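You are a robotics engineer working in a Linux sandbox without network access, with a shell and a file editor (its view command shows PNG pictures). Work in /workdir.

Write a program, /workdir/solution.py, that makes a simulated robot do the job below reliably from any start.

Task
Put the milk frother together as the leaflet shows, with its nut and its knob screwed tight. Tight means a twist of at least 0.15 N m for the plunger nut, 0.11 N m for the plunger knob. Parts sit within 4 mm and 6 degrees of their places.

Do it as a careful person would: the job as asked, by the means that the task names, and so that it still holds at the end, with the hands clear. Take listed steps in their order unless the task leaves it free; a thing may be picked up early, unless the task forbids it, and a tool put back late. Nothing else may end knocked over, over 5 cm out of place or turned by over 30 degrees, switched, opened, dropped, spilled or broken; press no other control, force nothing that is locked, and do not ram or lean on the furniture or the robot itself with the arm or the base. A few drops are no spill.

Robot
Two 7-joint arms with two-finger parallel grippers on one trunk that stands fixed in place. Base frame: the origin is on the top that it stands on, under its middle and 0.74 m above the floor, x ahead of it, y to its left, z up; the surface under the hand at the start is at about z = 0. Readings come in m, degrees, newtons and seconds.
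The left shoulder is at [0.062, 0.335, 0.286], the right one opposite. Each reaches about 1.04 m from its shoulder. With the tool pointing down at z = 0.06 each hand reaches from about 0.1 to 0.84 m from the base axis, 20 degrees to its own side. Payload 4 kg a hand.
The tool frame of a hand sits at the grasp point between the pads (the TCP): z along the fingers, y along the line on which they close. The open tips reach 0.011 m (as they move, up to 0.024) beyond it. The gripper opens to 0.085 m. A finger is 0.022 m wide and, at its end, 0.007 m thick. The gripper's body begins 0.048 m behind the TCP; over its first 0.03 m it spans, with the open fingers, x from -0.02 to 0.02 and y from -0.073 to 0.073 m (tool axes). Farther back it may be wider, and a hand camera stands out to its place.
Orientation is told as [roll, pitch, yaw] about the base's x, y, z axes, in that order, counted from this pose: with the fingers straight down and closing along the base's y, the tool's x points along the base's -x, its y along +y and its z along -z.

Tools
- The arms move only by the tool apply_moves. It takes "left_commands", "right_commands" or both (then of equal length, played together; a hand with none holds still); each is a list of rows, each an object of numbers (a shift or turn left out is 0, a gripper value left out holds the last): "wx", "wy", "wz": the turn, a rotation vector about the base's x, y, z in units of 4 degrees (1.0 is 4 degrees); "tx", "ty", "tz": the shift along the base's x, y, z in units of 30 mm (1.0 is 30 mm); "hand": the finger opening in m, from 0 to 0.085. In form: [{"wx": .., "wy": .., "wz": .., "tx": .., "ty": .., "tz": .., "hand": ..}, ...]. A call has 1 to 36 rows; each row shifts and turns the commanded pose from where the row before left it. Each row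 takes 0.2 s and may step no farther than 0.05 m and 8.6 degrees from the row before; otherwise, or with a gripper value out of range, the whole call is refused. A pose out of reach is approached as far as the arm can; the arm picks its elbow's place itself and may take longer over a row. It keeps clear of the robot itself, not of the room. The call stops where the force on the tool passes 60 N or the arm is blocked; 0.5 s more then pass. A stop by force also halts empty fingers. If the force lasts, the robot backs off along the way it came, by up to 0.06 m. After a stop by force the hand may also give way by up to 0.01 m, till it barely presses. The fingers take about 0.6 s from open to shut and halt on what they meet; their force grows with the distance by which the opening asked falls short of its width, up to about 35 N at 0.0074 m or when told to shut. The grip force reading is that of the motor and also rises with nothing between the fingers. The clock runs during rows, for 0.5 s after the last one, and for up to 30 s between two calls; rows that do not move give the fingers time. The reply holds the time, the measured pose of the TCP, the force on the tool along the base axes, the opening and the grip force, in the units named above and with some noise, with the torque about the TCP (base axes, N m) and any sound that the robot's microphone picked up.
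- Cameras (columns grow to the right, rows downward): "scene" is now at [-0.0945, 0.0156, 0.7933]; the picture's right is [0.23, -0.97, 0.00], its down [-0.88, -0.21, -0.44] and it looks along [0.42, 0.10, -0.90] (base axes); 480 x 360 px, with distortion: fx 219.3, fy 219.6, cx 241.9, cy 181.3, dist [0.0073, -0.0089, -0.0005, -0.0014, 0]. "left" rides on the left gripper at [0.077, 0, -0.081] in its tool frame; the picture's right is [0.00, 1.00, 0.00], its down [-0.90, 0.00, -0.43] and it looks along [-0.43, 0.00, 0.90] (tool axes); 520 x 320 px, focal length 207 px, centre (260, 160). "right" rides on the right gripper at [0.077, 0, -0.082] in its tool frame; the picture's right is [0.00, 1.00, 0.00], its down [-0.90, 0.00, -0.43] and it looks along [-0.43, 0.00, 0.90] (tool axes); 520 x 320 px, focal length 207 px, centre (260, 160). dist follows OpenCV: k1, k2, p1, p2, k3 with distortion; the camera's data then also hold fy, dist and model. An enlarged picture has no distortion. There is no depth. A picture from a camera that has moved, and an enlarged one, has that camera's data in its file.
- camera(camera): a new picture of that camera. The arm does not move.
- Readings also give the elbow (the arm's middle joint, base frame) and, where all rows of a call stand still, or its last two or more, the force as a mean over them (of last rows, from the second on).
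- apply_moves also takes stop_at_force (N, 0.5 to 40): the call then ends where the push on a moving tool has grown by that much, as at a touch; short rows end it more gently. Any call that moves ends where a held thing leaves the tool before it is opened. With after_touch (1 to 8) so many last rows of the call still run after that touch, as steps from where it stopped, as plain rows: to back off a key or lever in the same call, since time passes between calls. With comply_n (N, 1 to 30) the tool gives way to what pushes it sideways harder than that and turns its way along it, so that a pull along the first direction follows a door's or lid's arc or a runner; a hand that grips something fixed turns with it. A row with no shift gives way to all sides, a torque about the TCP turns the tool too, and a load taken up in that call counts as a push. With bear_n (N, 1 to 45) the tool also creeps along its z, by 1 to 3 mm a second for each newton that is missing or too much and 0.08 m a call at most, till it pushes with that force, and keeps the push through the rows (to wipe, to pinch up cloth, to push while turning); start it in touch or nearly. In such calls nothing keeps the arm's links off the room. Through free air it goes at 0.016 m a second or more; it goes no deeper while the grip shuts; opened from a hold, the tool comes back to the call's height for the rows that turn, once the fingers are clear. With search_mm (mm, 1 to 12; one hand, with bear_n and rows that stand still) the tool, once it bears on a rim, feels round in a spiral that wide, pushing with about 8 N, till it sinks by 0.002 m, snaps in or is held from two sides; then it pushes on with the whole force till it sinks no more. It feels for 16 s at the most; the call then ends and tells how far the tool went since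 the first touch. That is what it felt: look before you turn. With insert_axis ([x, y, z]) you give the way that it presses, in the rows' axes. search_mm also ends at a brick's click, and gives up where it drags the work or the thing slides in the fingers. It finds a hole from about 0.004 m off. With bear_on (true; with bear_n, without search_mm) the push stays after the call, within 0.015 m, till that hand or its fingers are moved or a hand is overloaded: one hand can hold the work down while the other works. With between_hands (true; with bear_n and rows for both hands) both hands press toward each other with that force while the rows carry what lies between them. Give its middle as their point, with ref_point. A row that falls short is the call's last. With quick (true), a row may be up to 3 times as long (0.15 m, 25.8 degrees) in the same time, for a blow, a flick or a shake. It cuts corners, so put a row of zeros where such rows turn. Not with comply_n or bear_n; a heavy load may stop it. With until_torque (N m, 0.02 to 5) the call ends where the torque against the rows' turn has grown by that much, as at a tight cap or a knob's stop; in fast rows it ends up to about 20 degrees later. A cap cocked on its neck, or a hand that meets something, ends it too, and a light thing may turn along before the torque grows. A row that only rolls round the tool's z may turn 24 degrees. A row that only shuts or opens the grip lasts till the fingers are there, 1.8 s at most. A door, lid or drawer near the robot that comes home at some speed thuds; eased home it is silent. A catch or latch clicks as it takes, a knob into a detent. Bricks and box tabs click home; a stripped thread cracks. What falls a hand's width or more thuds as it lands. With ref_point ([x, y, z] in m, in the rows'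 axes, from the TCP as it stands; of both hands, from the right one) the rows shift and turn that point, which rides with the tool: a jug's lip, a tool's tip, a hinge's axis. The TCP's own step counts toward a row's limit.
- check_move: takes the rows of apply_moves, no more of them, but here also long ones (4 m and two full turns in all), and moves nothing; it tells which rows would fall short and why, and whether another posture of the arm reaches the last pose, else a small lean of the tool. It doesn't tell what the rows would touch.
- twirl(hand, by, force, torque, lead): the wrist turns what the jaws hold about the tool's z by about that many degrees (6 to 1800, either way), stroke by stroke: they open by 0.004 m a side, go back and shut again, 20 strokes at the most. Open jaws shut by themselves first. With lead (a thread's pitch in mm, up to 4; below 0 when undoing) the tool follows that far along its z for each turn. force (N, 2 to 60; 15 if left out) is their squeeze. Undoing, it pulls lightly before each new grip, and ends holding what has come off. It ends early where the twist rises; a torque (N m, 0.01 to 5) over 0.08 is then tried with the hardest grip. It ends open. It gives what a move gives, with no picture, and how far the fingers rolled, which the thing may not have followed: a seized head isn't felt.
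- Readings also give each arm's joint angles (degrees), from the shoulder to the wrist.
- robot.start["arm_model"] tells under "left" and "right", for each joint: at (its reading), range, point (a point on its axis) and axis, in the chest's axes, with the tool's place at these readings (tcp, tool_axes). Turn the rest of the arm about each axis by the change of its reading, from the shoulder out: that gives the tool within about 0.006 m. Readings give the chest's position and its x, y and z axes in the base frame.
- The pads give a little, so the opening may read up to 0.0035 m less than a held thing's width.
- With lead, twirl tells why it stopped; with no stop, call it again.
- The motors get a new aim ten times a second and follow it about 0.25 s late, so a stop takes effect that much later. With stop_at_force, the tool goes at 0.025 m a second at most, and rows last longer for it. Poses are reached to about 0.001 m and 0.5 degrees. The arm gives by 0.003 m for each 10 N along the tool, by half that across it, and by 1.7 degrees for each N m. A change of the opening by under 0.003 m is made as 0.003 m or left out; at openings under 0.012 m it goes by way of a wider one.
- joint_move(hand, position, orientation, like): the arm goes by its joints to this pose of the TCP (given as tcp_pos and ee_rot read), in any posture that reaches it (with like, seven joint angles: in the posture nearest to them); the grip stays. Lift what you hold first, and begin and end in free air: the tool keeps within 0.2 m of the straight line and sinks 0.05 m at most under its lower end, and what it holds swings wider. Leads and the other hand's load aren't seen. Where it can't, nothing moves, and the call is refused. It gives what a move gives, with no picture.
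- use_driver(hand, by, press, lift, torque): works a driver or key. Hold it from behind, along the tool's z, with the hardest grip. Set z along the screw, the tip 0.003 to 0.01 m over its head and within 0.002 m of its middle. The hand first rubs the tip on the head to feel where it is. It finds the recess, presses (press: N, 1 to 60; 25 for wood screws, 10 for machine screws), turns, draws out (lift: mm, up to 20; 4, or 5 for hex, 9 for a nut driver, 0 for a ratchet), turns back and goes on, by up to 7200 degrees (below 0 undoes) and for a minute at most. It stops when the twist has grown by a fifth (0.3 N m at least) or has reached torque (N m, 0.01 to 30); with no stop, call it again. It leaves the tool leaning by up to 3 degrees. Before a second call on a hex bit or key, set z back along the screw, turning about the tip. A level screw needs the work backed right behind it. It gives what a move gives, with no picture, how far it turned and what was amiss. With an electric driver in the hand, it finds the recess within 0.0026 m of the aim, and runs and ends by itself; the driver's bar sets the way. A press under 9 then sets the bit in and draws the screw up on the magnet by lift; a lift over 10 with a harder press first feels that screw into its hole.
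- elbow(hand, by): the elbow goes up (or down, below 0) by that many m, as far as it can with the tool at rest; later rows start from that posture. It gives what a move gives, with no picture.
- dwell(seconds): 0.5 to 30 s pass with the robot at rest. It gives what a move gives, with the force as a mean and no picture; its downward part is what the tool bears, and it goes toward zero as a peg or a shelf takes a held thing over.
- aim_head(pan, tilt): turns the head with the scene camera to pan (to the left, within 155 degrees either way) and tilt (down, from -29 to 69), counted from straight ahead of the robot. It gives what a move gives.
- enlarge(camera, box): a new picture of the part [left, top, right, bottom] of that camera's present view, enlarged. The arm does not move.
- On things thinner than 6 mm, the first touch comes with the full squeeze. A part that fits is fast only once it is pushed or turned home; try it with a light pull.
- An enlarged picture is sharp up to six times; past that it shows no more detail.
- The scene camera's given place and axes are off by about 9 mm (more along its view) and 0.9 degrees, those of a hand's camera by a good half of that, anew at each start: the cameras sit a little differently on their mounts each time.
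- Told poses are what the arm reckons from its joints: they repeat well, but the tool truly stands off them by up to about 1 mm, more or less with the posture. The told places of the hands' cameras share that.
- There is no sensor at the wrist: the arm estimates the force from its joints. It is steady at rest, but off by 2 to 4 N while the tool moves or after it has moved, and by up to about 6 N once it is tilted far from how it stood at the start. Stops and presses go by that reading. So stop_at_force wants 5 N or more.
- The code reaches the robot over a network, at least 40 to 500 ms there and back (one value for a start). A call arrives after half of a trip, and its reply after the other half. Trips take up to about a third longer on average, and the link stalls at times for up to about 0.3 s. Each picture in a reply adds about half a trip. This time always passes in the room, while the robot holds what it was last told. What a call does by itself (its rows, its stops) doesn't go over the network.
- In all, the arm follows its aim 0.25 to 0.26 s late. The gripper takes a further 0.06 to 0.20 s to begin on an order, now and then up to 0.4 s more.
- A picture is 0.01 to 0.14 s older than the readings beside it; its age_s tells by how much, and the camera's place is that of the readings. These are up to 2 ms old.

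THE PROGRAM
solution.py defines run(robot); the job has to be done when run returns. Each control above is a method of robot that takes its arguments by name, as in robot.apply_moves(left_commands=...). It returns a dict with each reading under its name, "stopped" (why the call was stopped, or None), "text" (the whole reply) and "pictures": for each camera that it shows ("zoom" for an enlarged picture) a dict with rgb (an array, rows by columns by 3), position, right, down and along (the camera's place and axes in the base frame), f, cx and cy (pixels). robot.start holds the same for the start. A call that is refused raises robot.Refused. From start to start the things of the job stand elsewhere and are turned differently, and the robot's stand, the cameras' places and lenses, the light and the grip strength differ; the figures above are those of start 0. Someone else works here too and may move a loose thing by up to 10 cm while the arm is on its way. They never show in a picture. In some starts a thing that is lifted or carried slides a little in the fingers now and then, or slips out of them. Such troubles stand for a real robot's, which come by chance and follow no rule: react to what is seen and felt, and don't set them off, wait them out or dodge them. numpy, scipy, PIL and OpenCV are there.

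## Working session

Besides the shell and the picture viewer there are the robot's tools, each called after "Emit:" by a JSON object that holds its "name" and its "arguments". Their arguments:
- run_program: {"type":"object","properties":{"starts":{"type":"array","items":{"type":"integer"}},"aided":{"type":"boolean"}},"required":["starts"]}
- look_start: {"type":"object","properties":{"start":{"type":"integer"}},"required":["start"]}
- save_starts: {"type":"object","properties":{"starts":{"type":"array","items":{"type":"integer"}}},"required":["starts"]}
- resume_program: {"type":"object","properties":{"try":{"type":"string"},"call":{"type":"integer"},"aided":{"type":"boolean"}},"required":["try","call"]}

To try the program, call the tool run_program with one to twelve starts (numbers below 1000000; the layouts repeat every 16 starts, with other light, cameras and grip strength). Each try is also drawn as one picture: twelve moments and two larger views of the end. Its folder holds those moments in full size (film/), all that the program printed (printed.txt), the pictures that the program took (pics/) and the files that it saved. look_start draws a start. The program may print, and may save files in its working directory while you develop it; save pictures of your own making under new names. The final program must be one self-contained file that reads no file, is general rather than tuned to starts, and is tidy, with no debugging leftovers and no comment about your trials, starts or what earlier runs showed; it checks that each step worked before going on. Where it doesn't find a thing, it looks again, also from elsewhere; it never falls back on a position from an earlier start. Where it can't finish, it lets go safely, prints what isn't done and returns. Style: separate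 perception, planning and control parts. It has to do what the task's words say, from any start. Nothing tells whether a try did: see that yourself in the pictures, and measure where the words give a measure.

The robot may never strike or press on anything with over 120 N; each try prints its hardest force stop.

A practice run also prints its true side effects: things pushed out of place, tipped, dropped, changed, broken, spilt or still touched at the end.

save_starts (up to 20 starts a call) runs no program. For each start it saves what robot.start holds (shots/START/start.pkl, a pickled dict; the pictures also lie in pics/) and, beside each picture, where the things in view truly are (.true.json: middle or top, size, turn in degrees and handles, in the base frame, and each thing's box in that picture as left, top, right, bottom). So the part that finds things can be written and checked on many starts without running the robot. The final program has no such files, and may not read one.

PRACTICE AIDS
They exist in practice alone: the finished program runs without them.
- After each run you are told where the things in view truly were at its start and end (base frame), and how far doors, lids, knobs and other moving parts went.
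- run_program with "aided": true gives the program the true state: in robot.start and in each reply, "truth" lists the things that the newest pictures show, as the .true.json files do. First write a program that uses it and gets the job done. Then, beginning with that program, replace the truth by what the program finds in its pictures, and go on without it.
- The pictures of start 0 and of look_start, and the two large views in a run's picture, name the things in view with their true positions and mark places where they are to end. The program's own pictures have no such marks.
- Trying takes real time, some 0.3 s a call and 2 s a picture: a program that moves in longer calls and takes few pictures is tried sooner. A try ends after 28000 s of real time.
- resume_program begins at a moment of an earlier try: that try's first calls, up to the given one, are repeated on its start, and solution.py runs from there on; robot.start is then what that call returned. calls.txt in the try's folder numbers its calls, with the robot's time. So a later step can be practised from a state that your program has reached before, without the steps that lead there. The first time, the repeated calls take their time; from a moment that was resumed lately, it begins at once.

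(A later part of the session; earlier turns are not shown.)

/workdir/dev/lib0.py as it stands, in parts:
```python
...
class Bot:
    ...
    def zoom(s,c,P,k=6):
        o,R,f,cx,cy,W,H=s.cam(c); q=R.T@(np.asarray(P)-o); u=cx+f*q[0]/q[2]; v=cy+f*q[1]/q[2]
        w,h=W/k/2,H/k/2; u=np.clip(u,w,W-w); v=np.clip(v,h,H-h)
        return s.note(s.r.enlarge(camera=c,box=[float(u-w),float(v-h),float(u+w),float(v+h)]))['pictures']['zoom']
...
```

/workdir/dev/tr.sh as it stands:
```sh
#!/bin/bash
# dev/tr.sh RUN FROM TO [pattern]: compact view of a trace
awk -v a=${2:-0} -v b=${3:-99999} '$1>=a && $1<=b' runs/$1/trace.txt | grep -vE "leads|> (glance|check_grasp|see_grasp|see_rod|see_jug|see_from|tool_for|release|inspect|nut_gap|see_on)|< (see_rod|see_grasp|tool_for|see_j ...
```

```bash
cd /workdir; for r in 43 47; do echo == $r; grep -n -B7 -A1 "! stopped.*held thing" runs/029_start$r/trace.txt | sed -E 's/ +/ /g; s/ q \[.*//' | cut -c1-170; done; echo == 42; W=170 dev/tr.sh 029_start42 40 100 | sed -E 's/ q \[.*//'
```

```text
== 43
127- 62 100.2 < inspect -> True cpu 0.4
128- 62 100.2 < approach -> (left, Plan(left 6 [ -9. 7. 0. 113. 7. 68. -144.])) cpu 3.5
129- 62 100.2 > take left coarse sieve [320. 412.9 10. ] tilt 0.0 array(3, 4, 4)
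130- 65 105.1 . go left [323.9 410.7 55.3] tilt 170.0 -> None | at [323.2 410.6 55.9] tilt 169.9 open 0.0399 grip 0.0 F [-0.7 1.4 1. ] Tz -0.21
131- 66 107.0 . touch left 0.003 -> False | at [321.5 411.9 40.2] tilt 169.9 open 0.0399 grip 0.1 F [-0.7 0. 0. ] Tz -0.09
132- 67 108.2 . grip left 0 -> None | at [321.5 411.9 40.1] tilt 169.9 open 0.0191 grip 23.5 F [-0.6 0. 0. ] Tz -0.09
133- 68 109.7 * truth coarse sieve [0.328, 0.407, 0.016] -99.0 [0.068, 0.068, 0.011]
134: 68 109.7 ! stopped: stopped in row 6 (left hand): the held thing left the tool; the commanded pose is now the measured one | z 0.1139 F [-0.3, 0.6, -0.4] []
135- 68 109.7 TROUBLE the left arm was stopped: stopped in row 6 (left hand): the held thing left the tool; the commanded pose is now the measured one
== 47
68- 40 83.7 lying plunger [420.1 177.3 10. ] tilt 0.0 score 0.78 truth centre [0.419, 0.179, 0.085] yaw -135.0
69- 40 83.7 < inspect -> True cpu 0.1
70- 40 83.7 < approach -> (left, Plan(left 1 [ 23. 12. 0. 92. 0. 76. -128.])) cpu 5.7
71- 40 83.7 > take left plunger [420.1 177.3 10. ] tilt 0.0 array(3, 4, 4)
72- 43 90.8 . go left [420.1 177.3 171. ] tilt 180.0 -> None | at [419.8 177.1 171.9] tilt 179.8 open 0.0257 grip 0.1 F [-1. 0.7 1.3] Tz -0.02
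73- 44 93.2 . touch left 0.003 -> False | at [419.7 176.8 155.6] tilt 179.8 open 0.0257 grip 0.1 F [-0.5 -2.3 1.8] Tz -0.08
74- 45 94.8 . grip left 0 -> None | at [419.6 176.9 155.4] tilt 179.7 open 0.0056 grip 21.8 F [-0.1 -2. 2. ] Tz -0.01
75: 46 96.6 ! stopped: stopped in row 5 (left hand): the held thing left the tool; the commanded pose is now the measured one | z 0.2240 F [-0.7, -0.2, 1.5] []
76- 46 96.6 TROUBLE the left arm was stopped: stopped in row 5 (left hand): the held thing left the tool; the commanded pose is now the measured one
--
179- 83 167.6 < inspect -> True cpu 0.4
180- 83 167.6 < approach -> (left, Plan(left 1 [ 12. 20. 0. 94. 0. 65. -72.])) cpu 3.5
181- 83 167.6 > take left coarse sieve [483.9 241.1 10. ] tilt 0.0 array(3, 4, 4)
182- 85 173.4 . go left [483.9 241.1 54. ] tilt 180.0 -> None | at [484.1 241.3 53.9] tilt 179.9 open 0.0399 grip 0.2 F [ 0.3 -0.7 1.4] Tz 0.11
183- 86 175.6 . touch left 0.003 -> False | at [483.8 240.8 38.5] tilt 179.9 open 0.0399 grip 0.0 F [-0.1 -1.9 1.2] Tz 0.05
184- 87 177.3 . grip left 0 -> None | at [483.9 240.8 38.9] tilt 179.9 open 0.0192 grip 23.9 F [ 0.5 -2.2 1.6] Tz 0.02
185- 88 181.3 * truth coarse sieve [0.488, 0.243, 0.02] -157.0 [0.068, 0.068, 0.011]
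186: 88 181.3 ! stopped: stopped in row 15 (left hand): the held thing left the tool; the commanded pose is now the measured one | z 0.2405 F [0.0, 0.6, 2.9] []
187- 88 181.3 TROUBLE the left arm was stopped: stopped in row 15 (left hand): the held thing left the tool; the commanded pose is now the measured one
== 42
 40 64.3 < visit -> left cpu 1.2
 40 64.3 start reach the plunger Plan(left 1 [13 8 0 98 0 75 -133])
 41 69.0  go left [409.2 247.2 310] tilt 180.0 | at [408.9 247.9 311] tilt 179.9 open 0.0851 grip 0.0 F [1.7 -0.4 -1.4] Tz -0.04
 41 69.0  swing left [409.2 247.2 310] tilt 180.0 | at [408.9 247.9 311] tilt 179.9 open 0.0851 grip 0.0 F [1.7 -0.4 -1.4] Tz -0.04
 42 70.4  grip left 0.026 | at [409.1 247.8 310.6] tilt 179.7 open 0.0265 grip 0.0 F [1.6 0.8 -0.2] Tz 0.01
 44 72.4  go left [409.2 247.2 241] tilt 180.0 | at [408.6 247 241.2] tilt 179.9 open 0.0265 grip 0.0 F [0.7 -0.4 -0.3] Tz -0.03
 45 72.4 lying plunger [420.1 250.3 10] tilt 0.0 score 0.77 truth centre [0.419, 0.25, 0.085] yaw -135.0
 45 72.4 < approach -> (left, Plan(left 1 [12 9 0 96 0 75 -132])) cpu 8.5
 45 72.4 > take left plunger [420.1 250.3 10] tilt 0.0 array(3, 4, 4)
 47 76.8  go left [420.1 250.3 171] tilt 180.0 | at [419.9 250.3 171.2] tilt 179.9 open 0.0265 grip 0.0 F [2.4 0.2 -0.6] Tz 0.15
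 48 78.8  touch left 0.003 -> False | at [420.3 250.1 156] tilt 179.9 open 0.0265 grip 0.1 F [1.3 -0.8 0.1] Tz 0.0
 49 80.0 * truth plunger [0.421, 0.25, 0.085] -135.0 [0.066, 0.066, 0.15]
 49 80.0  grip left 0 | at [420.3 250.1 155.8] tilt 179.9 open 0.0053 grip 19.3 F [0.9 -0.2 0.2] Tz -0.05
 50 83.0 * truth plunger [0.42, 0.251, 0.239] -135.0 [0.066, 0.066, 0.15]
 50 83.0  go left [420.1 250.3 310] tilt 180.0 | at [419.8 250.3 310] tilt 179.9 open 0.0053 grip 19.7 F [1.2 -0.3 -2.3] Tz -0.06
 51 83.0 held plunger [420.2 251.9 165.9] tilt 0.0 in tool [1 1.1 144.1] tilt 179.9 moved [0.6 1.5 1.7] score 0.62 truth centre [0.42, 0.251, 0.239] yaw -135.0
 51 83.0 < fetch -> left cpu 9.6
 51 83.0 > go_to_jug plunger
 51 83.0 start fit the plunger Plan(left 2 [44 -10 0 114 0 76 -104])
 52 86.2 * truth plunger [0.227, 0.169, 0.244] 165.0 [0.066, 0.066, 0.15]
 52 86.2  swing left [227.1 169.4 314.9] tilt 179.9 | at [227.2 169.4 314.9] tilt 179.8 open 0.0053 grip 19.9 F [2.3 -0.8 -0.1] Tz 0.1
 53 86.2 rim [321.8 173.9 115] share 0.74 mount [-0 0 -0] truth centre [0.303, 0.175, 0.063] yaw 85.0
 54 86.2 held plunger [227.4 169.7 169.6] tilt 0.3 in tool [0.9 0.1 145.3] tilt 179.9 moved [-1 0.4 -1.2] score 0.66 truth centre [0.227, 0.169, 0.244] yaw 165.0
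 55 89.4 * truth plunger [0.322, 0.174, 0.193] 165.0 [0.066, 0.066, 0.15]
 57 91.4 * truth plunger [0.322, 0.174, 0.194] 165.0 [0.066, 0.066, 0.15]
 57 91.4  go left [321.2 172.9 269.3] tilt 179.9 | at [321.4 174 270.2] tilt 179.9 open 0.0053 grip 19.7 F [2 0.9 -2.7] Tz 0.06
 58 96.6 * truth plunger [0.321, 0.172, 0.089] 165.0 [0.066, 0.066, 0.15]
 58 96.6 ! stopped: row 22 force | z 0.1677 F [1.0, -0.5, -0.2] []
 58 96.6  touch left 0.005 -> True | at [320.9 171.6 167.7] tilt 179.9 open 0.0053 grip 19.5 F [1 -0.5 -0.2] Tz 0.07
 59 98.4 * truth plunger [0.321, 0.172, 0.231] 165.0 [0.066, 0.066, 0.15]
 59 98.4  go left [320.9 171.6 310] tilt 179.9 | at [321 172.1 310.1] tilt 179.9 open 0.0053 grip 19.6 F [0 1.1 -1.9] Tz 0.12
 59 98.4 TROUBLE the plunger did not go down into the jug
 59 98.4 > let_go
 59 98.4 > set_down
 59 98.4 start put the plunger down Plan(left 1 [14 9 0 96 0 75 -94])
 60 100.7 * truth plunger [0.417, 0.239, 0.231] -175.0 [0.066, 0.066, 0.15]
 60 100.7  swing left [416 238 310] tilt 179.9 | at [416.5 238.5 310] tilt 179.8 open 0.0053 grip 19.7 F [0 -1.1 -0.8] Tz -0.11
 61 103.5 * truth plunger [0.417, 0.237, 0.088] -175.0 [0.066, 0.066, 0.15]
 61 103.5  go left [416 238 167.3] tilt 179.9 | at [416.4 237.1 166.7] tilt 179.8 open 0.0053 grip 19.6 F [0.8 0.2 0.2] Tz 0.02
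 62 105.4 * truth plunger [0.416, 0.237, 0.085] -175.0 [0.066, 0.066, 0.15]
 62 105.4 ! stopped: row 6 force | z 0.1637 F [0.3, 0.3, 0.2] []
 62 105.4  touch left [416 238 151.3] tilt 179.9 -> True | at [416.6 237 163.7] tilt 179.7 open 0.0053 grip 19.7 F [0.3 0.3 0.2] Tz -0.06
 63 106.4  grip left 0.0173 | at [416.7 237 163.7] tilt 179.7 open 0.0168 grip 0.1 F [0.6 0.2 -0.1] Tz -0.06
 64 107.8  go left [417.2 237.1 248.7] tilt 179.7 | at [416.2 237.8 249] tilt 179.8 open 0.0168 grip 0.1 F [0.2 2.3 -0.9] Tz 0.06
 64 107.8 < rest left array(34, 4) -> Plan(left 1 [30 -4 0 112 0 72 -90]) cpu 0.2
 64 107.8 start rest Plan(left 1 [30 -4 0 112 0 72 -90])
 65 109.6  swing left [294 195.1 300] tilt 180.0 | at [293.9 194.7 300] tilt 179.6 open 0.0168 grip 0.0 F [-0.2 1.3 -0.5] Tz 0.01
 65 109.6 < rest right array(34, 4) -> Plan(right 0 [50 6 0 90 0 84 130]) cpu 0.3
 65 109.6 start rest Plan(right 0 [50 6 0 90 0 84 130])
 66 111.0  go right [291.6 -54.1 360] tilt 180.0 | at [291.5 -54.4 359.5] tilt 179.9 open 0.0851 grip 0.1 F [0.4 -0.9 -1.4] Tz 0.1
 66 111.0  swing right [291.6 -54.1 360] tilt 180.0 | at [291.5 -54.4 359.5] tilt 179.9 open 0.0851 grip 0.1 F [0.4 -0.9 -1.4] Tz 0.1
 66 111.0 > into_jug plunger
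 66 111.0 > fetch plunger
 66 111.0 > pick plunger (left, right)
 66 111.0 > approach plunger (left, right)
 66 111.0 start reach the plunger Plan(left 1 [14 9 0 96 0 75 -74])
 67 115.5  swing left [416.3 239.1 310] tilt 180.0 | at [416.3 239.4 310.3] tilt 179.9 open 0.0168 grip 0.0 F [1.6 -0.4 -0.2] Tz 0.07
 68 116.5  grip left 0.026 | at [416.2 239.1 310.3] tilt 179.9 open 0.0260 grip 0.1 F [1.4 0.2 0] Tz 0.11
 70 118.4  go left [416.3 239.1 241] tilt 180.0 | at [415.9 238.7 240.4] tilt 179.9 open 0.0260 grip 0.1 F [1.7 -0.9 -0.1] Tz 0.22
 71 118.4 lying plunger [416.5 237.7 10] tilt 0.0 score 0.76 truth centre [0.416, 0.237, 0.085] yaw -175.0
 71 118.4 < approach -> (left, Plan(left 1 [14 9 0 96 0 75 -74])) cpu 4.2
 71 118.4 > take left plunger [416.5 237.7 10] tilt 0.0 array(3, 4, 4)
 74 123.8  go left [416.5 237.7 171] tilt 180.0 | at [415.8 237.5 170.2] tilt 179.9 open 0.0260 grip 0.1 F [2.1 -0.3 0.4] Tz 0.13
 75 125.6  touch left 0.003 -> False | at [416.1 237.7 156.8] tilt 179.6 open 0.0260 grip 0.1 F [-0.3 -0.2 0] Tz 0.08
 76 126.9  grip left 0 | at [416.1 237.7 156.8] tilt 179.7 open 0.0055 grip 19.8 F [-0.3 -0.1 0.4] Tz 0.06
 77 129.9 * truth plunger [0.417, 0.237, 0.238] -175.0 [0.066, 0.066, 0.15]
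 77 129.9  go left [416.5 237.7 310] tilt 180.0 | at [416.5 238.1 309.9] tilt 179.8 open 0.0055 grip 20.2 F [1.3 1 -2.6] Tz -0.09
 78 129.9 held plunger [417 237.4 163.8] tilt 0.4 in tool [-0.4 0.3 146.1] tilt 179.7 moved [-0.5 0.2 0.7] score 0.71 truth centre [0.417, 0.237, 0.238] yaw -175.0
 78 129.9 < fetch -> left cpu 5.1
 78 129.9 > go_to_jug plunger
 78 129.9 start fit the plunger Plan(left 1 [32 -13 0 116 0 77 -62])
 79 132.4 * truth plunger [0.237, 0.217, 0.243] 155.0 [0.066, 0.066, 0.15]
 79 132.4  swing left [238.3 217.2 315.1] tilt 179.7 | at [237.8 217.1 314.7] tilt 179.5 open 0.0055 grip 19.1 F [0.8 0.9 -1] Tz -0.05
 80 132.4 rim [321.6 174 115] share 0.72 mount [-0 0 -0] truth centre [0.303, 0.175, 0.063] yaw 85.0
 81 132.4 held plunger [237.7 218.3 169.2] tilt 0.2 in tool [-0.4 -0.3 145.6] tilt 179.7 moved [-0.4 0.5 0.6] score 0.64 truth centre [0.238, 0.217, 0.243] yaw 155.0
 82 135.3 * truth plunger [0.321, 0.173, 0.198] 155.0 [0.066, 0.066, 0.15]
 84 137.4  go left [322 173.3 269.6] tilt 179.7 | at [322.4 172.6 269.7] tilt 179.6 open 0.0055 grip 19.4 F [2.3 -0.2 -0.1] Tz 0.02
 85 142.4 * truth plunger [0.322, 0.173, 0.095] 155.0 [0.066, 0.066, 0.15]
 85 142.4  touch left 0.005 -> False | at [321.7 173.4 167] tilt 179.6 open 0.0055 grip 19.3 F [-0.8 0 -1.7] Tz 0.06
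 86 144.4 * truth plunger [0.322, 0.173, 0.089] 155.0 [0.066, 0.066, 0.15]
 86 144.4 ! stopped: row 7 force | z 0.1609 F [-1.1, 1.4, 0.1] []
 86 144.4  touch left [322 173.3 153.6] tilt 179.7 -> True | at [322.6 173.1 160.9] tilt 179.6 open 0.0055 grip 19.4 F [-1.1 1.4 0.1] Tz 0.13
 87 145.4  grip left 0.0175 | at [321.6 172.7 160.9] tilt 179.6 open 0.0179 grip 0.0 F [-0.3 1.1 -0.4] Tz 0.05
 88 147.4  go left [271.2 190.8 274] tilt 179.7 | at [271.2 191.3 274] tilt 179.7 open 0.0179 grip 0.0 F [1.9 2.2 -1.1] Tz -0.05
 89 147.4 standing rod end [322.2 173.3 14] moved [0.6 -0.7 0] score 0.76 truth centre [0.322, 0.173, 0.089] yaw 155.0
 89 147.4 < attempt -> True cpu 17.4
 89 147.4 > attempt put the coarse sieve on the rod .
 89 147.4 > onto_rod coarse sieve
 89 147.4 > fetch coarse sieve
 89 147.4 > pick coarse sieve (left, right)
 89 147.4 > approach coarse sieve (left, right)
 89 147.4 start reach the coarse sieve Plan(left 2 [2 19 0 96 0 65 -47])
 90 151.7  swing left [484.2 314.2 240] tilt 180.0 | at [484.4 314.3 240.1] tilt 179.9 open 0.0179 grip 0.0 F [0.7 -1.2 -0.8] Tz 0.05
 91 152.7  grip left 0.04 | at [484.3 314.6 239.8] tilt 179.9 open 0.0400 grip 0.0 F [0.3 -0.7 0.1] Tz 0.0
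 93 154.8  go left [484.2 314.2 124] tilt 180.0 | at [483.7 313.9 123.5] tilt 179.9 open 0.0400 grip 0.0 F [1 0.2 0.2] Tz 0.02
 94 154.8 lying coarse sieve [483.4 314 10] tilt 0.0 score 0.69 truth centre [0.483, 0.313, 0.016] yaw -135.0
 94 154.8 < approach -> (left, Plan(left 1 [2 19 0 96 0 65 -32])) cpu 3.1
 94 154.8 > take left coarse sieve [483.4 314 10] tilt 0.0 array(3, 4, 4)
 97 160.2  go left [483.4 314 54] tilt 180.0 | at [483.4 314 54.3] tilt 179.9 open 0.0400 grip 0.1 F [1.6 0.4 0.1] Tz -0.11
 98 162.2  touch left 0.003 -> False | at [483.7 314 38.4] tilt 179.9 open 0.0400 grip 0.0 F [0.8 0.9 0.6] Tz 0.02
 99 163.4  grip left 0 | at [483.7 314 38.4] tilt 179.9 open 0.0191 grip 21.0 F [0.8 1.1 0.6] Tz 0.01
 100 167.0 * truth coarse sieve [0.482, 0.314, 0.217] -135.0 [0.068, 0.068, 0.011]
 100 167.0  go left [483.4 314 240] tilt 180.0 | at [483.3 314.3 240.2] tilt 179.9 open 0.0191 grip 20.7 F [-0.1 0.5 -1] Tz -0.04
```

```bash
cd /workdir; echo == 45; grep -n "TROUBLE" runs/029_start45/trace.txt | head -3; W=200 dev/tr.sh 029_start45 88 128 
```

```text
== 45
276: 115  195.9     TROUBLE the spacer is not in its place on the rod
346: 137  235.2           TROUBLE the spacer is nowhere to be seen
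347: 137  235.2         TROUBLE the spacer is nowhere to be seen
 89 157.5  go left [241.2 299.4 107.1] tilt 145.0 | at [240.9 299.2 106.9] tilt 144.8 open 0.0376 grip 0.3 F [-1.7 2.1 2.9] Tz 0.35 q [-10 31 0 126 -14 58 -9]
 90 157.5 lying spacer [189.4 269.3 10] tilt 0.0 score 0.72 truth centre [0.189, 0.269, 0.016] yaw 141.0
 90 157.5 < approach -> (left, Plan(left 29 [-20 10 0 121 -14 82 -19])) cpu 4.4
 90 157.5 > take left spacer [189.4 269.3 10] tilt 0.0 array(3, 4, 4)
 93 164.1  go left [201.2 281.1 49.8] tilt 145.0 | at [201.1 281.7 49.9] tilt 144.9 open 0.0376 grip 0.0 F [-0.3 1.7 0.4] Tz 0.21 q [-17 38 -1 139 -26 38 -3]
 94 166.1  touch left 0.003 -> False | at [194.9 274.8 37.6] tilt 144.9 open 0.0376 grip 0.1 F [0.9 2.3 2.1] Tz 0.13 q [-17 41 -2 140 -28 34 -2]
 95 167.4  grip left 0 | at [195 274.9 37.6] tilt 144.9 open 0.0182 grip 41.9 F [1.1 2.1 2.2] Tz 0.11 q [-17 41 -2 140 -28 34 -2]
 96 171.3 * truth sieve spacer [0.224, 0.304, 0.218] 141.0 [0.018, 0.018, 0.011]
 96 171.3  go left [229.6 309.5 240] tilt 145.0 | at [229.7 309.6 240.6] tilt 145.3 open 0.0182 grip 41.9 F [-0.7 3.6 -1.6] Tz 0.3 q [-15 10 5 121 -14 82 -18]
 97 171.3 held spacer [223.5 305 212.9] tilt 0.6 in tool [9.4 -1 27.1] tilt 144.9 moved [-0.7 0.6 -0] score 0.74 truth centre [0.224, 0.304, 0.218] yaw 141.0
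 97 171.3 < fetch -> left cpu 5.4
 97 171.3 > start_on_rod
 97 171.3 > go_to_jug spacer
 97 171.3 start fit the spacer Plan(left 1 [-5 9 0 114 -22 85 -33])
 98 173.9 * truth sieve spacer [0.258, 0.224, 0.253] 141.0 [0.018, 0.018, 0.011]
 98 173.9  swing left [264.1 230.6 274.1] tilt 144.9 | at [263.9 230.3 274.9] tilt 144.8 open 0.0182 grip 41.8 F [-0.9 3.7 -0.6] Tz 0.23 q [-6 10 -1 114 -22 85 -33]
 99 173.9 rim [267.6 178.6 115] share 0.78 mount [-0 -0 0] truth centre [0.287, 0.178, 0.063] yaw -90.0
 100 173.9 standing rod end [267.6 177.6 14] moved [-0 -1 -0] score 0.69 truth centre [0.268, 0.178, 0.089] yaw -165.0
 101 173.9 held spacer [257.4 225.6 247.2] tilt 0.1 in tool [9.5 -1.2 27.2] tilt 144.9 moved [-0.2 0.2 -0.1] score 0.72 truth centre [0.258, 0.225, 0.252] yaw 141.0
 102 177.3 * truth sieve spacer [0.268, 0.177, 0.171] 142.0 [0.018, 0.018, 0.011]
 104 179.4 * truth sieve spacer [0.269, 0.177, 0.173] 141.0 [0.018, 0.018, 0.011]
 104 179.4  go left [274.1 182.3 194.7] tilt 144.9 | at [274.4 183.4 195.2] tilt 144.8 open 0.0182 grip 41.8 F [-1 -0.5 0.8] Tz 0.18 q [-0 19 -4 120 -27 68 -33]
 105 181.2 * truth sieve spacer [0.268, 0.176, 0.169] 141.0 [0.018, 0.018, 0.011]
 105 181.2 ! stopped: row 5 force | z 0.1915 F [-0.5, 1.4, 2.6] []
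 105 181.2  touch left [274.1 182.3 182.7] tilt 144.9 -> True | at [274.4 182 191.5] tilt 144.9 open 0.0182 grip 41.7 F [-0.5 1.4 2.6] Tz 0.26 q [-0 19 -4 120 -27 67 -33]
 106 182.8 * truth sieve spacer [0.257, 0.225, 0.253] 141.0 [0.018, 0.018, 0.011]
 106 182.8  go left [263.9 230.3 274.9] tilt 144.8 | at [263.4 230.7 275.2] tilt 144.9 open 0.0182 grip 41.6 F [0.3 -0.5 -1.2] Tz 0.01 q [-6 9 -1 114 -22 85 -33]
 107 182.8 standing rod end [267.8 178.2 14] moved [0.2 -0.4 -0] score 0.68 truth centre [0.268, 0.178, 0.089] yaw -165.0
 108 182.8 held spacer [257.1 225.9 247.3] tilt 0.2 in tool [9.6 -1 27.3] tilt 144.9 moved [0.2 -0.2 -0.1] score 0.71 truth centre [0.257, 0.225, 0.253] yaw 141.0
 109 185.9 * truth sieve spacer [0.268, 0.178, 0.173] 141.0 [0.018, 0.018, 0.011]
 109 185.9  go left [274.1 183 194.9] tilt 144.9 | at [274.2 183.2 195] tilt 144.9 open 0.0182 grip 41.8 F [1.5 -0.8 1.8] Tz -0.08 q [0 19 -4 120 -26 68 -33]
 110 188.5 * truth sieve spacer [0.269, 0.177, 0.161] 141.0 [0.018, 0.018, 0.011]
 110 188.5  touch left [274.1 183 182.9] tilt 144.9 -> False | at [274.9 182.6 183.1] tilt 144.7 open 0.0182 grip 42.0 F [-1.1 -0.1 2.4] Tz 0.15 q [-0 20 -4 121 -27 66 -31]
 110 188.5 < start_on_rod -> [263.9 230.3 274.9] tilt 144.8 cpu 1.8
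 111 192.0 * truth sieve spacer [0.269, 0.177, 0.1] 141.0 [0.018, 0.018, 0.011]
 111 192.0  touch left 0.005 -> False | at [274.8 182.8 121.9] tilt 144.7 open 0.0182 grip 41.8 F [-1.9 2.2 1.6] Tz 0.29 q [-0 29 -5 125 -30 55 -26]
 112 193.6 * truth sieve spacer [0.269, 0.177, 0.035] 149.0 [0.018, 0.018, 0.011]
 112 193.6  grip left 0.0302 | at [274.9 182.9 121.9] tilt 144.7 open 0.0304 grip 0.0 F [-2 2.3 1.7] Tz 0.3 q [-0 29 -5 125 -30 55 -26]
 113 195.9  go left [263.9 230.3 274.9] tilt 144.8 | at [263.6 230.6 275.7] tilt 144.8 open 0.0304 grip 0.0 F [-0.7 -0.1 -0.1] Tz 0.07 q [-5 9 -1 114 -22 85 -33]
 114 195.9 standing rod end [268.1 178 14] moved [0.4 -0.5 -0] score 0.68 truth centre [0.268, 0.177, 0.089] yaw -165.0
 115 195.9 standing spacer [266.1 176 29] moved [-2 -2 0] score 0.00 truth centre [0.269, 0.177, 0.035] yaw 149.0
 115 195.9 < see_on_rod -> False cpu 0.1
 115 195.9 > lose spacer
 115 195.9 TROUBLE the spacer is not in its place on the rod
 115 195.9 > let_go
 115 195.9 < rest left array(34, 4) -> Plan(left 1 [-15 8 0 99 -0 73 -45]) cpu 0.3
 115 195.9 start rest Plan(left 1 [-15 8 0 99 -0 73 -45])
 116 198.7  swing left [407.7 423.2 300] tilt 180.0 | at [407.7 423.8 299.9] tilt 179.9 open 0.0304 grip 0.1 F [-0.5 -0.6 -0.6] Tz 0.08 q [-14 8 2 99 -0 73 -44]
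 116 198.7 < rest right array(34, 4) -> Plan(right 0 [30 -6 0 102 -0 84 150]) cpu 0.2
 116 198.7 start rest Plan(right 0 [30 -6 0 102 -0 84 150])
 117 199.9  go right [293.5 -195 360] tilt 180.0 | at [293.8 -195.1 359.6] tilt 179.9 open 0.0851 grip 0.0 F [-1 0.5 2.2] Tz 0.04 q [29 -6 -1 102 -0 84 150]
 117 199.9  swing right [293.5 -195 360] tilt 180.0 | at [293.8 -195.1 359.6] tilt 179.9 open 0.0851 grip 0.0 F [-1 0.5 2.2] Tz 0.04 q [29 -6 -1 102 -0 84 150]
 117 199.9 > onto_rod spacer
 117 199.9 > fetch spacer
 117 199.9 > pick spacer (left, right)
 117 199.9 > approach spacer (left, right)
 120 199.9 > visit [265.9 179 0]
 120 199.9 start look round Plan(left 3 [37 -14 0 114 -0 80 -7])
 121 206.4  swing left [222.6 204 330] tilt 180.0 | at [222.6 204 330.1] tilt 179.9 open 0.0304 grip 0.1 F [1.6 0.9 0.3] Tz 0.03 q [36 -14 -2 114 -0 80 -7]
 122 206.4 < visit -> left cpu 0.6
 122 206.4 > visit [265.9 -71 0]
 122 206.4 start look round Plan(right 1 [45 8 0 94 -0 78 135])
 123 209.1  swing right [315.9 -71 330] tilt 180.0 | at [316 -71 329.9] tilt 179.9 open 0.0851 grip 0.1 F [1.3 0.9 0.7] Tz -0.08 q [43 8 -2 94 0 78 135]
 124 209.1 < visit -> right cpu 0.7
 124 209.1 > visit [265.9 429 0]
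 124 209.1 start look round Plan(left 3 [-18 -17 0 116 -0 81 -42])
 125 213.2  swing left [240.9 385.7 330] tilt 180.0 | at [240.6 385.5 329.8] tilt 179.9 open 0.0304 grip 0.1 F [2.2 0.1 -0.4] Tz -0.02 q [-17 -17 0 116 -0 81 -42]
 126 213.2 < visit -> left cpu 0.7
 126 213.2 > visit [65.9 179 0]
 126 213.2 < rest left array(374, 4) -> Plan(left 4 [-35 8 0 99 -0 73 -25]) cpu 0.3
 126 213.2 start make room Plan(left 4 [-35 8 0 99 -0 73 -25])
 127 216.4  swing left [354.8 536.5 300] tilt 180.0 | at [355 537 300.1] tilt 179.8 open 0.0304 grip 0.2 F [-0.4 -1 0.2] Tz 0.0 q [-34 8 2 99 -0 73 -24]
 127 216.4 start look round Plan(right 4 [90 25 0 70 -0 85 150])
 128 219.3  swing right [55.9 161.7 330] tilt 180.0 | at [55.5 161.6 329.3] tilt 179.8 open 0.0851 grip 0.2 F [0.1 1.4 -0.7] Tz 0.03 q [91 25 1 70 -0 85 150]
```

```bash
cd /workdir; grep -n "TROUBLE the jug" runs/029_start41/trace.txt | head -2; awk '$1>=135 && $1<=175' runs/029_start41/trace.txt | grep -vE "leads" | sed -E 's/ +/ /g' | cut -c1-200 | tail -62; grep -c . runs/029_start41/calls.txt; grep -n enlarge runs/029_start41/calls.txt | sed -n '55,75p' | tr '\n' ' '
```

```text
428: 178  329.0           TROUBLE the jug is not in view
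429: 178  329.0         TROUBLE the jug is not in view
 144 250.9 > inspect right nut
 145 250.9 lying nut [161.9 -60.4 12.6] tilt 89.3 score 0.68 truth centre [0.167, -0.056, 0.013] yaw 132.0
 145 250.9 < inspect -> True cpu 1.0
 145 250.9 < rest right array(680, 4) -> Plan(right 4 [ 30. -6. 0. 102. -0. 84. 90.]) cpu 0.2
 145 250.9 start make room Plan(right 4 [ 30. -6. 0. 102. -0. 84. 90.])
 146 256.5 . swing right [ 293.6 -195.1 360. ] tilt 180.0 -> None | at [ 293. -195.7 360.1] tilt 179.8 open 0.0299 grip 0.2 F [-0.2 1.5 0.4] Tz 0.11 q [ 30. -6. 0. 102. -0. 84. 91.]
 146 256.5 start reach the nut Plan(left 37 [ 31. 31. 0. 101. -43. 82. 120.])
 147 262.7 . swing left [237.8 -18.7 240. ] tilt 129.0 -> None | at [237.4 -18.7 240.1] tilt 129.2 open 0.0313 grip 0.1 F [ 2.7 -0.9 0. ] Tz -0.63 q [ 29. 31. -3. 101. -42. 82. 119.]
 148 263.9 . grip left 0.0456 -> None | at [237.4 -18.8 240.2] tilt 129.2 open 0.0452 grip 0.1 F [ 2.8 -0.8 0. ] Tz -0.63 q [ 29. 31. -3. 101. -42. 82. 119.]
 148 263.9 > glance . [161.9 -60.4 12.6] 0.3
 150 266.7 . go left [237.8 -18.7 84.6] tilt 129.0 -> None | at [237.9 -18.6 84.2] tilt 128.9 open 0.0452 grip 0.1 F [ 1. -2. 1.6] Tz -0.6 q [ 28. 49. -4. 106. -45. 64. 135.]
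 150 266.7 > inspect left nut
 151 266.7 lying nut [162.3 -60.2 12.6] tilt 89.9 score 0.61 truth centre [0.167, -0.056, 0.013] yaw 132.0
 151 266.7 < inspect -> True cpu 1.2
 151 266.7 < approach -> (left, Plan(left 33 [ 31. 32. 0. 100. -43. 83. 121.])) cpu 7.5
 151 266.7 > take left nut [162.3 -60.2 12.6] tilt 89.9 array(3, 4, 4)
 154 273.2 . go left [191.2 -45. 40.3] tilt 128.5 -> None | at [191.1 -45.1 40.5] tilt 128.6 open 0.0452 grip 0.1 F [ 1.5 -0.2 0.4] Tz -0.33 q [ 32. 54. -7. 109. -51. 56. 139.]
 155 275.3 . touch left 0.003 -> False | at [181.2 -50.7 30.8] tilt 128.3 open 0.0452 grip 0.1 F [ 1.3 -0.1 1.1] Tz -0.07 q [ 32. 56. -9. 110. -53. 53. 141.]
 156 277.1 . grip left 0 -> None | at [181. -50.7 30.9] tilt 128.3 open 0.0261 grip 20.1 F [ 1.3 -0.2 1.1] Tz -0.17 q [ 32. 56. -9. 110. -53. 53. 141.]
 157 281.5 * truth plunger nut [0.225, -0.024, 0.221] 130.0 [0.026, 0.026, 0.014]
 157 281.5 . go left [239.3 -18.8 240. ] tilt 128.5 -> None | at [239.6 -18.8 239.8] tilt 128.5 open 0.0261 grip 19.5 F [ 0.8 -1.5 -0.6] Tz -0.55 q [ 28. 32. -4. 100. -41. 82. 119.]
 157 281.5 > check_grasp
 157 281.5 > see_grasp left nut [-1.6 0.3 27.8] tilt 140.4
 158 281.5 held nut [221. -29.4 221. ] tilt 89.6 in tool [-1.2 -0.9 28.4] tilt 140.4 moved [ 0.2 -1.4 -0.4] score 0.72 truth centre [0.225, -0.024, 0.221] yaw 130.0
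 158 281.5 < see_grasp -> [-1.2 -0.9 28.4] tilt 140.4 cpu 0.7
 158 281.5 > set_down
 158 281.5 start put the nut down Plan(left 7 [21. 33. 0. 87. 9. 98. 12.])
 159 290.4 * truth plunger nut [0.351, 0.276, 0.226] 143.0 [0.026, 0.026, 0.014]
 159 290.4 . swing left [367.2 264.8 240. ] tilt 140.4 -> None | at [367.1 264.6 240. ] tilt 140.4 open 0.0261 grip 19.7 F [ 0.7 -1.5 -0.1] Tz -0.19 q [21. 33. 0. 87. 10. 98. 12.]
 160 294.1 * truth plunger nut [0.351, 0.276, 0.028] 143.0 [0.026, 0.026, 0.014]
 160 294.1 . go left [367.2 264.8 43.1] tilt 140.4 -> None | at [367.2 265. 42.4] tilt 140.4 open 0.0261 grip 19.7 F [ 0.6 -0.1 1.2] Tz -0.06 q [21. 52. 0. 95. 10. 72. 9.]
 161 296.6 * truth plunger nut [0.351, 0.275, 0.021] 144.0 [0.026, 0.026, 0.014]
 161 296.6 ! stopped: stopped in row 9 (left hand): the force on the tool changed by as much as was asked; the commanded pose now lies on the row's line, as far along as the tool got | z 0.0355 F [-0.
 161 296.6 . touch left [367.2 264.8 27.1] tilt 140.4 -> True | at [367.3 264.6 35.5] tilt 140.4 open 0.0261 grip 19.7 F [-0.3 -0.4 1.8] Tz 0.0 q [21. 53. 0. 95. 9. 71. 8.]
 162 297.9 * truth plunger nut [0.351, 0.275, 0.017] 143.0 [0.026, 0.026, 0.014]
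 162 297.9 . grip left 0.0381 -> None | at [367.2 264.6 35.5] tilt 140.4 open 0.0380 grip 0.0 F [-0.4 -0.2 1.2] Tz 0.02 q [21. 53. 0. 95. 9. 71. 8.]
 163 300.6 . go left [411.7 233.7 240. ] tilt 140.4 -> None | at [411.5 233.7 240.3] tilt 140.2 open 0.0380 grip 0.0 F [0.7 0.1 0.9] Tz -0.36 q [ 22. 40. -0. 75. 9. 104. 12.]
 163 300.6 > approach nut (left, right)
 163 300.6 start reach the nut Plan(left 6 [ 11. 13. 0. 106. 1. 71. 4.])
 164 305.2 . swing left [367.8 272.4 240. ] tilt 170.0 -> None | at [367.9 272.3 240.1] tilt 170.0 open 0.0380 grip 0.1 F [-0.2 -0.9 -0.2] Tz -0.03 q [ 13. 12. 2. 106. 0. 71. 5.]
 165 306.3 . grip left 0.0456 -> None | at [368. 272.2 240. ] tilt 170.0 open 0.0461 grip 0.0 F [ 0.1 -1.1 -0.1] Tz -0.25 q [ 13. 12. 3. 106. 0. 71. 4.]
 165 306.3 > glance . [352.2 276.6 10. ] 0.3
 167 308.7 . go left [367.8 272.4 120.8] tilt 170.0 -> None | at [367.9 272.7 120.7] tilt 170.0 open 0.0461 grip 0.0 F [0.9 0.2 0.6] Tz 0.02 q [ 11. 24. -0. 117. 1. 49. 3.]
 167 308.7 > inspect left nut
 168 308.7 lying nut [351.7 275. 10. ] tilt 0.0 score 0.64 truth centre [0.351, 0.275, 0.017] yaw 143.0
 168 308.7 < inspect -> True cpu 1.0
 168 308.7 < approach -> (left, Plan(left 5 [ 14. 12. 0. 107. 3. 71. 15.])) cpu 4.5
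 168 308.7 > take left nut [351.7 275. 10. ] tilt 0.0 array(3, 4, 4)
 171 315.5 . go left [355.2 273. 51.8] tilt 170.0 -> None | at [355.7 272.8 52.1] tilt 170.0 open 0.0461 grip 0.1 F [0.2 0.6 1.3] Tz -0.15 q [ 12. 32. -2. 124. 7. 34. 10.]
 172 317.6 . touch left 0.003 -> False | at [352.3 274.7 36.3] tilt 170.0 open 0.0461 grip 0.2 F [0. 0.1 0.2] Tz -0.22 q [ 12. 34. -2. 125. 8. 31. 10.]
 173 319.5 . grip left 0 -> None | at [352.4 274.7 36.3] tilt 170.0 open 0.0255 grip 19.7 F [0. 0.1 0.2] Tz -0.24 q [ 12. 34. -2. 125. 8. 31. 10.]
 174 323.2 * truth plunger nut [0.364, 0.267, 0.222] 143.0 [0.026, 0.026, 0.014]
 174 323.2 . go left [365.7 266.9 240. ] tilt 170.0 -> None | at [365.2 266.2 241. ] tilt 170.2 open 0.0255 grip 20.3 F [-0.3 -0.1 -0.9] Tz -0.43 q [ 10. 12. -4. 107. 4. 71. 13.]
 174 323.2 > check_grasp
 174 323.2 > see_grasp left nut [ 3.9 0.1 26. ] tilt 170.0
 175 323.2 held nut [364.8 266.6 214.5] tilt 0.2 in tool [ 4. -0.1 26.2] tilt 170.0 moved [ 0.2 0.1 -0.2] score 0.75 truth centre [0.364, 0.267, 0.221] yaw 143.0
 175 323.2 < see_grasp -> [ 4. -0.1 26.2] tilt 170.0 cpu 0.7
 175 323.2 < pick -> left cpu 14.8
 175 323.2 < fetch -> left cpu 15.0
 175 323.2 > start_on_rod
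 175 323.2 > go_to_jug nut
 175 323.2 start fit the nut Plan(left 26 [ 81. 4. 0. 111. -10. 69. -62.])
294
158:158 281.7 s enlarge 166:166 306.6 s enlarge 168:168 308.9 s enlarge 175:175 323.4 s enlarge 177:177 329.3 s enlarge 178:178 329.8 s enlarge 188:188 353.1 s enlarge 190:190 355.4 s enlarge 197:197 369.5 s enlarge 199:199 374.9 s enlarge 200:200 375.3 s enlarge 210:210 398.6 s enlarge 212:212 400.9 s enlarge 218:218 413.9 s enlarge 220:220 419.2 s enlarge 221:221 419.7 s enlarge 231:231 442.2 s enlarge 233:233 444.4 s enlarge 240:240 458.4 s enlarge 242:242 463.4 s enlarge 243:243 463.9 s enlarge 
```

```bash
cd /workdir; awk '$1>=175 && $1<=180' runs/029_start41/trace.txt | grep -vE "leads" | sed -E 's/ +/ /g' | cut -c1-220 | tail -22;  grep -n "fitting\|start fit" runs/029_start41/trace.txt; sed -n 1,30p dev/ld.py; python - <<'E'
import cv2,glob,json,numpy as np
fs=sorted(glob.glob('/workdir/runs/029_start41/pics/*zoom.png')); print(len(fs), fs[-25:])
E
```

```text
 175 323.2 > go_to_jug nut
 175 323.2 start fit the nut Plan(left 26 [ 81. 4. 0. 111. -10. 69. -62.])
 176 329.0 * truth plunger nut [0.054, 0.037, 0.249] 158.0 [0.026, 0.026, 0.014]
 176 329.0 . swing left [ 55.7 36.3 268.4] tilt 170.0 -> None | at [ 55.8 36.6 268.3] tilt 170.1 open 0.0255 grip 19.4 F [-0.6 0.4 0.4] Tz -0.28 q [ 78. 4. -3. 111. -10. 69. -62.]
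 176 329.0 > see_jug left
 177 329.0 rim [ 34. 1.7 105. ] share 0.12 mount [ 0. 0. -0.] truth centre [0.324, 0.115, 0.063] yaw -133.0
 177 329.0 rim [ 57.1 -9.7 105. ] share 0.07 mount [-0. -0. 0.] truth centre [0.324, 0.115, 0.063] yaw -133.0
 178 329.0 rim [ 35. 2.6 105. ] share 0.08 mount [-0. -0. 0.] truth centre [0.324, 0.115, 0.063] yaw -133.0
 178 329.0 rim [-27.2 -13.1 105. ] share 0.03 mount [-0. -0. 0.] truth centre [0.324, 0.115, 0.063] yaw -133.0
 178 329.0 rim [-51.9 12.9 105. ] share 0.04 mount [-0. -0. 0.] truth centre [0.324, 0.115, 0.063] yaw -133.0
 178 329.0 rim [ 53.5 -12.2 105. ] share 0.03 mount [-0. -0. 0.] truth centre [0.324, 0.115, 0.063] yaw -133.0
 178 329.0 TROUBLE the jug is not in view
 178 329.0 TROUBLE the jug is not in view
 178 329.0 TROUBLE the jug is not in view
 178 329.0 TROUBLE the jug is not in view
 178 329.0 > let_go
 178 329.0 > set_down
 178 329.0 start put the nut down Plan(left 3 [ 22. 22. 0. 93. -2. 75. -11.])
 179 334.1 * truth plunger nut [0.415, 0.17, 0.221] 163.0 [0.026, 0.026, 0.014]
 179 334.1 . swing left [416.4 170.3 240. ] tilt 170.0 -> None | at [416.2 170.2 239.9] tilt 170.1 open 0.0255 grip 19.8 F [-0.2 -0.6 -0.3] Tz -0.25 q [ 23. 22. 1. 93. -2. 75. -11.]
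 180 337.7 * truth plunger nut [0.415, 0.17, 0.03] 163.0 [0.026, 0.026, 0.014]
 180 337.7 . go left [416.4 170.3 48.5] tilt 170.0 -> None | at [416.3 170.3 48.9] tilt 170.0 open 0.0255 grip 20.2 F [ 0.7 -0.8 -0.4] Tz 0.03 q [ 22. 39. 0. 106. -3. 44. -10.]
87:  48   84.8       start fit the plunger Plan(left 1 [ 43. -10.   0. 114.   0.  76. -73.])
151:  73  128.8         start fit the coarse sieve Plan(left 2 [  48.    6.    0.  107.   -0.   68. -153.])
229: 100  181.5         start fit the spacer Plan(right 1 [58. 24.  0. 82. -0. 74. 77.])
299: 126  226.5         start fit the fine sieve Plan(left 2 [ 30.   0.   0. 113.   0.  67.  14.])
418: 175  323.2         start fit the nut Plan(left 26 [ 81.   4.   0. 111. -10.  69. -62.])
479: 197  369.3         start fit the nut Plan(left 55 [ 91.   0.   0. 115.  -0.  65. -62.])
540: 218  413.7         start fit the nut Plan(left 57 [ 92.  -0.   0. 115.   0.  65. -62.])
603: 240  458.2         start fit the nut Plan(left 53 [ 94.   1.   0. 114.  -0.  65. -79.])
665: 262  502.6         start fit the nut Plan(left 61 [ 92.  -0.   0. 115.   0.  65. -62.])
726: 284  547.2         start fit the nut Plan(left 52 [ 94.   1.   0. 114.  -0.  65. -79.])
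import glob,pickle,sys,time
exec(''.join(open(f).read() for f in sorted(glob.glob('/workdir/src/[a-g]*.py')))+open('/workdir/dev/stub.py').read())
def recs(pattern='02[14]*'):
    for f in sorted(glob.glob(f'/workdir/runs/{pattern}/rec.pkl')): yield f.split('/')[-2],pickle.load(open(f,'rb'))
def truth_of(r):
    sc=Scene(); use_truth(sc,list(r['truth'].values())); return sc
def sheet(ims,n,out='/workdir/dev/m.png',sc=1):
    ims=[cv2.resize(i,None,fx=sc,fy=sc,interpolation=cv2.INTER_AREA) if sc!=1 else i for i in ims]
    h=max(i.shape[0] for i in ims); w=max(i.shape[1] for i in ims)
    ims=[np.pad(i,((0,h-i.shape[0]),(0,w-i.shape[1]),(0,0))) for i in ims]
    while len(ims)%n: ims.append(ims[0]*0)
    cv2.imwrite(out,np.vstack([np.hstack(ims[i:i+n]) for i in range(0,len(ims),n)]))
def bgr(v,text=''):
    im=np.ascontiguousarray(v.rgb[:,:,::-1]).clip(0,255).astype(np.uint8); cv2.putText(im,text,(3,14),0,.45,(0,255,255),1); return im
def dots(im,px,c=(255,0,255),r=1):
    for p in np.reshape(px,(-1,2)):
        if np.abs(p).max()<5000: cv2.circle(im,(int(round(p[0]*16)),int(round(p[1]*16))),int(r*16),c,-1,cv2.LINE_AA,4)
def mounts(name,rec):
    import os
    f=f'/tmp/mount_{name}.pkl'
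    if os.path.exists(f): return pickle.load(open(f,'rb'))
    M={}
    for side in('left','right'):
        cal=[r for r in rec if r['tag']=='cal' and r['cam']==side]
        if len(cal)<5: continue
        views=[View(r['picture']) for r in cal]; jug=truth_of(cal[0]).things[JUG]; tp=origin(jug)
        mid=[v.slide(sightings(v,JUG,table_grid(tp,.09))[0][1],.115) for v in views]
        m,c,sh=fit_rim(views,mid,np.repeat([5,.6],3)); M[side]=m
        views=[View(r['picture'],m) for r in cal]
        print(name,side,(origin(m)*1e3).round(1),((c-tp)*1e3).round(1),round(sh,2),[int((handle_bearing(v,c-.105*UP)-np.degrees(np.arctan2(jug[1,0],jug[0,0]))+180)%360-180) for v in [views]])
85 ['/workdir/runs/029_start41/pics/225_zoom.png', '/workdir/runs/029_start41/pics/227_zoom.png', '/workdir/runs/029_start41/pics/235_zoom.png', '/workdir/runs/029_start41/pics/237_zoom.png', '/workdir/runs/029_start41/pics/238_zoom.png', '/workdir/runs/029_start41/pics/249_zoom.png', '/workdir/runs/029_start41/pics/251_zoom.png', '/workdir/runs/029_start41/pics/258_zoom.png', '/workdir/runs/029_start41/pics/260_zoom.png', '/workdir/runs/029_start41/pics/261_zoom.png', '/workdir/runs/029_start41/pics/272_zoom.png', '/workdir/runs/029_start41/pics/274_zoom.png', '/workdir/runs/029_start41/pics/281_zoom.png', '/workdir/runs/029_start41/pics/284_zoom.png', '/workdir/runs/029_start41/pics/285_zoom.png', '/workdir/runs/029_start41/pics/295_zoom.png', '/workdir/runs/029_start41/pics/298_zoom.png', '/workdir/runs/029_start41/pics/305_zoom.png', '/workdir/runs/029_start41/pics/307_zoom.png', '/workdir/runs/029_start41/pics/308_zoom.png', '/workdir/runs/029_start41/pics/319_zoom.png', '/workdir/runs/029_start41/pics/321_zoom.png', '/workdir/runs/029_start41/pics/329_zoom.png', '/workdir/runs/029_start41/pics/331_zoom.png',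 '/workdir/runs/029_start41/pics/332_zoom.png']
```

```bash
cd /workdir; awk '$1>=126 && $1<=147' runs/029_start41/trace.txt | grep -E "leads|glance|visit|doubt|see_jug" | sed -E 's/ +/ /g' | cut -c1-420
```

```text
 127 229.3 > see_jug left
 128 229.3 < see_jug -> True cpu 0.1
 139 244.3 > glance . [309.8 149.3 0. ] 0.45
 140 244.3 leads {'jug': [(0.5, [311, 128]), (0.2, [295, 114])], 'nut': [(0.73, [164, -57]), (0.71, [451, 220])], 'lid': [(0.94, [155, 60]), (0.44, [256, 21])], 'knob': [(0.7, [199, 150]), (0.3, [215, 163])]}
 140 244.3 > glance . [500.7 340.2 0. ] 0.45
 141 244.3 leads {'jug': [(0.25, [311, 128]), (0.17, [294, 113])], 'nut': [(0.73, [164, -57]), (0.7, [452, 219])], 'lid': [(0.94, [155, 60]), (0.44, [256, 21])], 'knob': [(0.7, [199, 150]), (0.3, [215, 163])]}
 141 244.3 > glance . [118.9 -41.6 0. ] 0.45
 142 244.3 leads {'jug': [(0.25, [311, 128]), (0.17, [294, 113])], 'nut': [(0.73, [164, -57]), (0.7, [452, 219])], 'lid': [(0.95, [154, 59]), (0.47, [155, 60])], 'knob': [(0.67, [200, 149]), (0.35, [199, 150])]}
 142 244.3 > visit [164.9 -56.7 0. ]
 143 250.9 > glance . [164.9 -56.7 0. ] 0.35
 144 250.9 leads {'jug': [(0.25, [311, 128])], 'nut': [(0.74, [168, -56]), (0.7, [452, 219])], 'lid': [(0.95, [174, 74]), (0.48, [154, 59])], 'knob': [(0.67, [200, 149]), (0.66, [216, 166])]}
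 144 250.9 < visit -> right cpu 0.7
```

```bash
cd /workdir; cat > dev/moved.py <<'E'
"""jumps of things in aided traces that are not in the hand"""
import re,sys,glob,numpy as np
for f in sorted(sum((glob.glob(f'/workdir/runs/{p}/trace.txt') for p in sys.argv[1:]),[])):
    P={};last='';step=''
    for l in open(f):
        if '> attempt' in l: step=l.split('attempt')[1].strip(' .\n')
        m=re.search(r'\* truth (.*?) \[(.*?)\] (\S+)',l)
        if m:
            n=m.group(1); p=np.array(eval(m.group(2)))
            if n in P and 0.03<np.linalg.norm((p-P[n])[:2]) and abs(p[2]-P[n][2])<0.013 and (p[2]<0.03 or n=='frother jug' or (n=='plunger' and p[2]<.095)):
                print(f.split('/')[-2],l.split()[0],n,P[n],p,'|',step,'|',last[:90])
            P[n]=p
        elif ' . ' in l[:40]: last=re.sub(' +',' ',l[12:]).strip()
E
python dev/moved.py '028*' '029*'
```

```text
028_start33 116 sieve spacer [0.352 0.041 0.006] [0.344 0.12  0.006] | put the spacer on the rod | . go left [354.7 41.6 111. ] tilt 180.0 -> None | at [354. 41.6 111.5] tilt 179.9 open 0.0
028_start36 67 coarse sieve [0.483 0.243 0.016] [0.419 0.23  0.016] | put the coarse sieve on the rod | . go left [489.5 241.5 124. ] tilt 180.0 -> None | at [489.9 241.5 124.2] tilt 179.8 open 
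029_start36 410 plunger knob [ 0.137 -0.082  0.013] [ 0.051 -0.095  0.013] | put the knob on the rod | . go left [137.4 -83.1 113. ] tilt 180.0 -> None | at [137.1 -82. 112.4] tilt 179.8 open 0
029_start41 91 frother lid [0.254 0.019 0.024] [0.217 0.044 0.024] | put the spacer on the rod | > glance . [280.2 -42.8 0. ] 0.3
029_start41 92 frother lid [0.217 0.044 0.024] [0.185 0.066 0.024] | put the spacer on the rod | . go right [280.2 -42.8 111. ] tilt 180.0 -> None | at [280. -42.5 111.5] tilt 179.7 open 
029_start44 87 sieve spacer [0.205 0.098 0.016] [0.264 0.113 0.016] | put the spacer on the rod | . go right [210. 97. 121.] tilt 180.0 -> None | at [209.8 96.3 120.6] tilt 179.7 open 0.03
```

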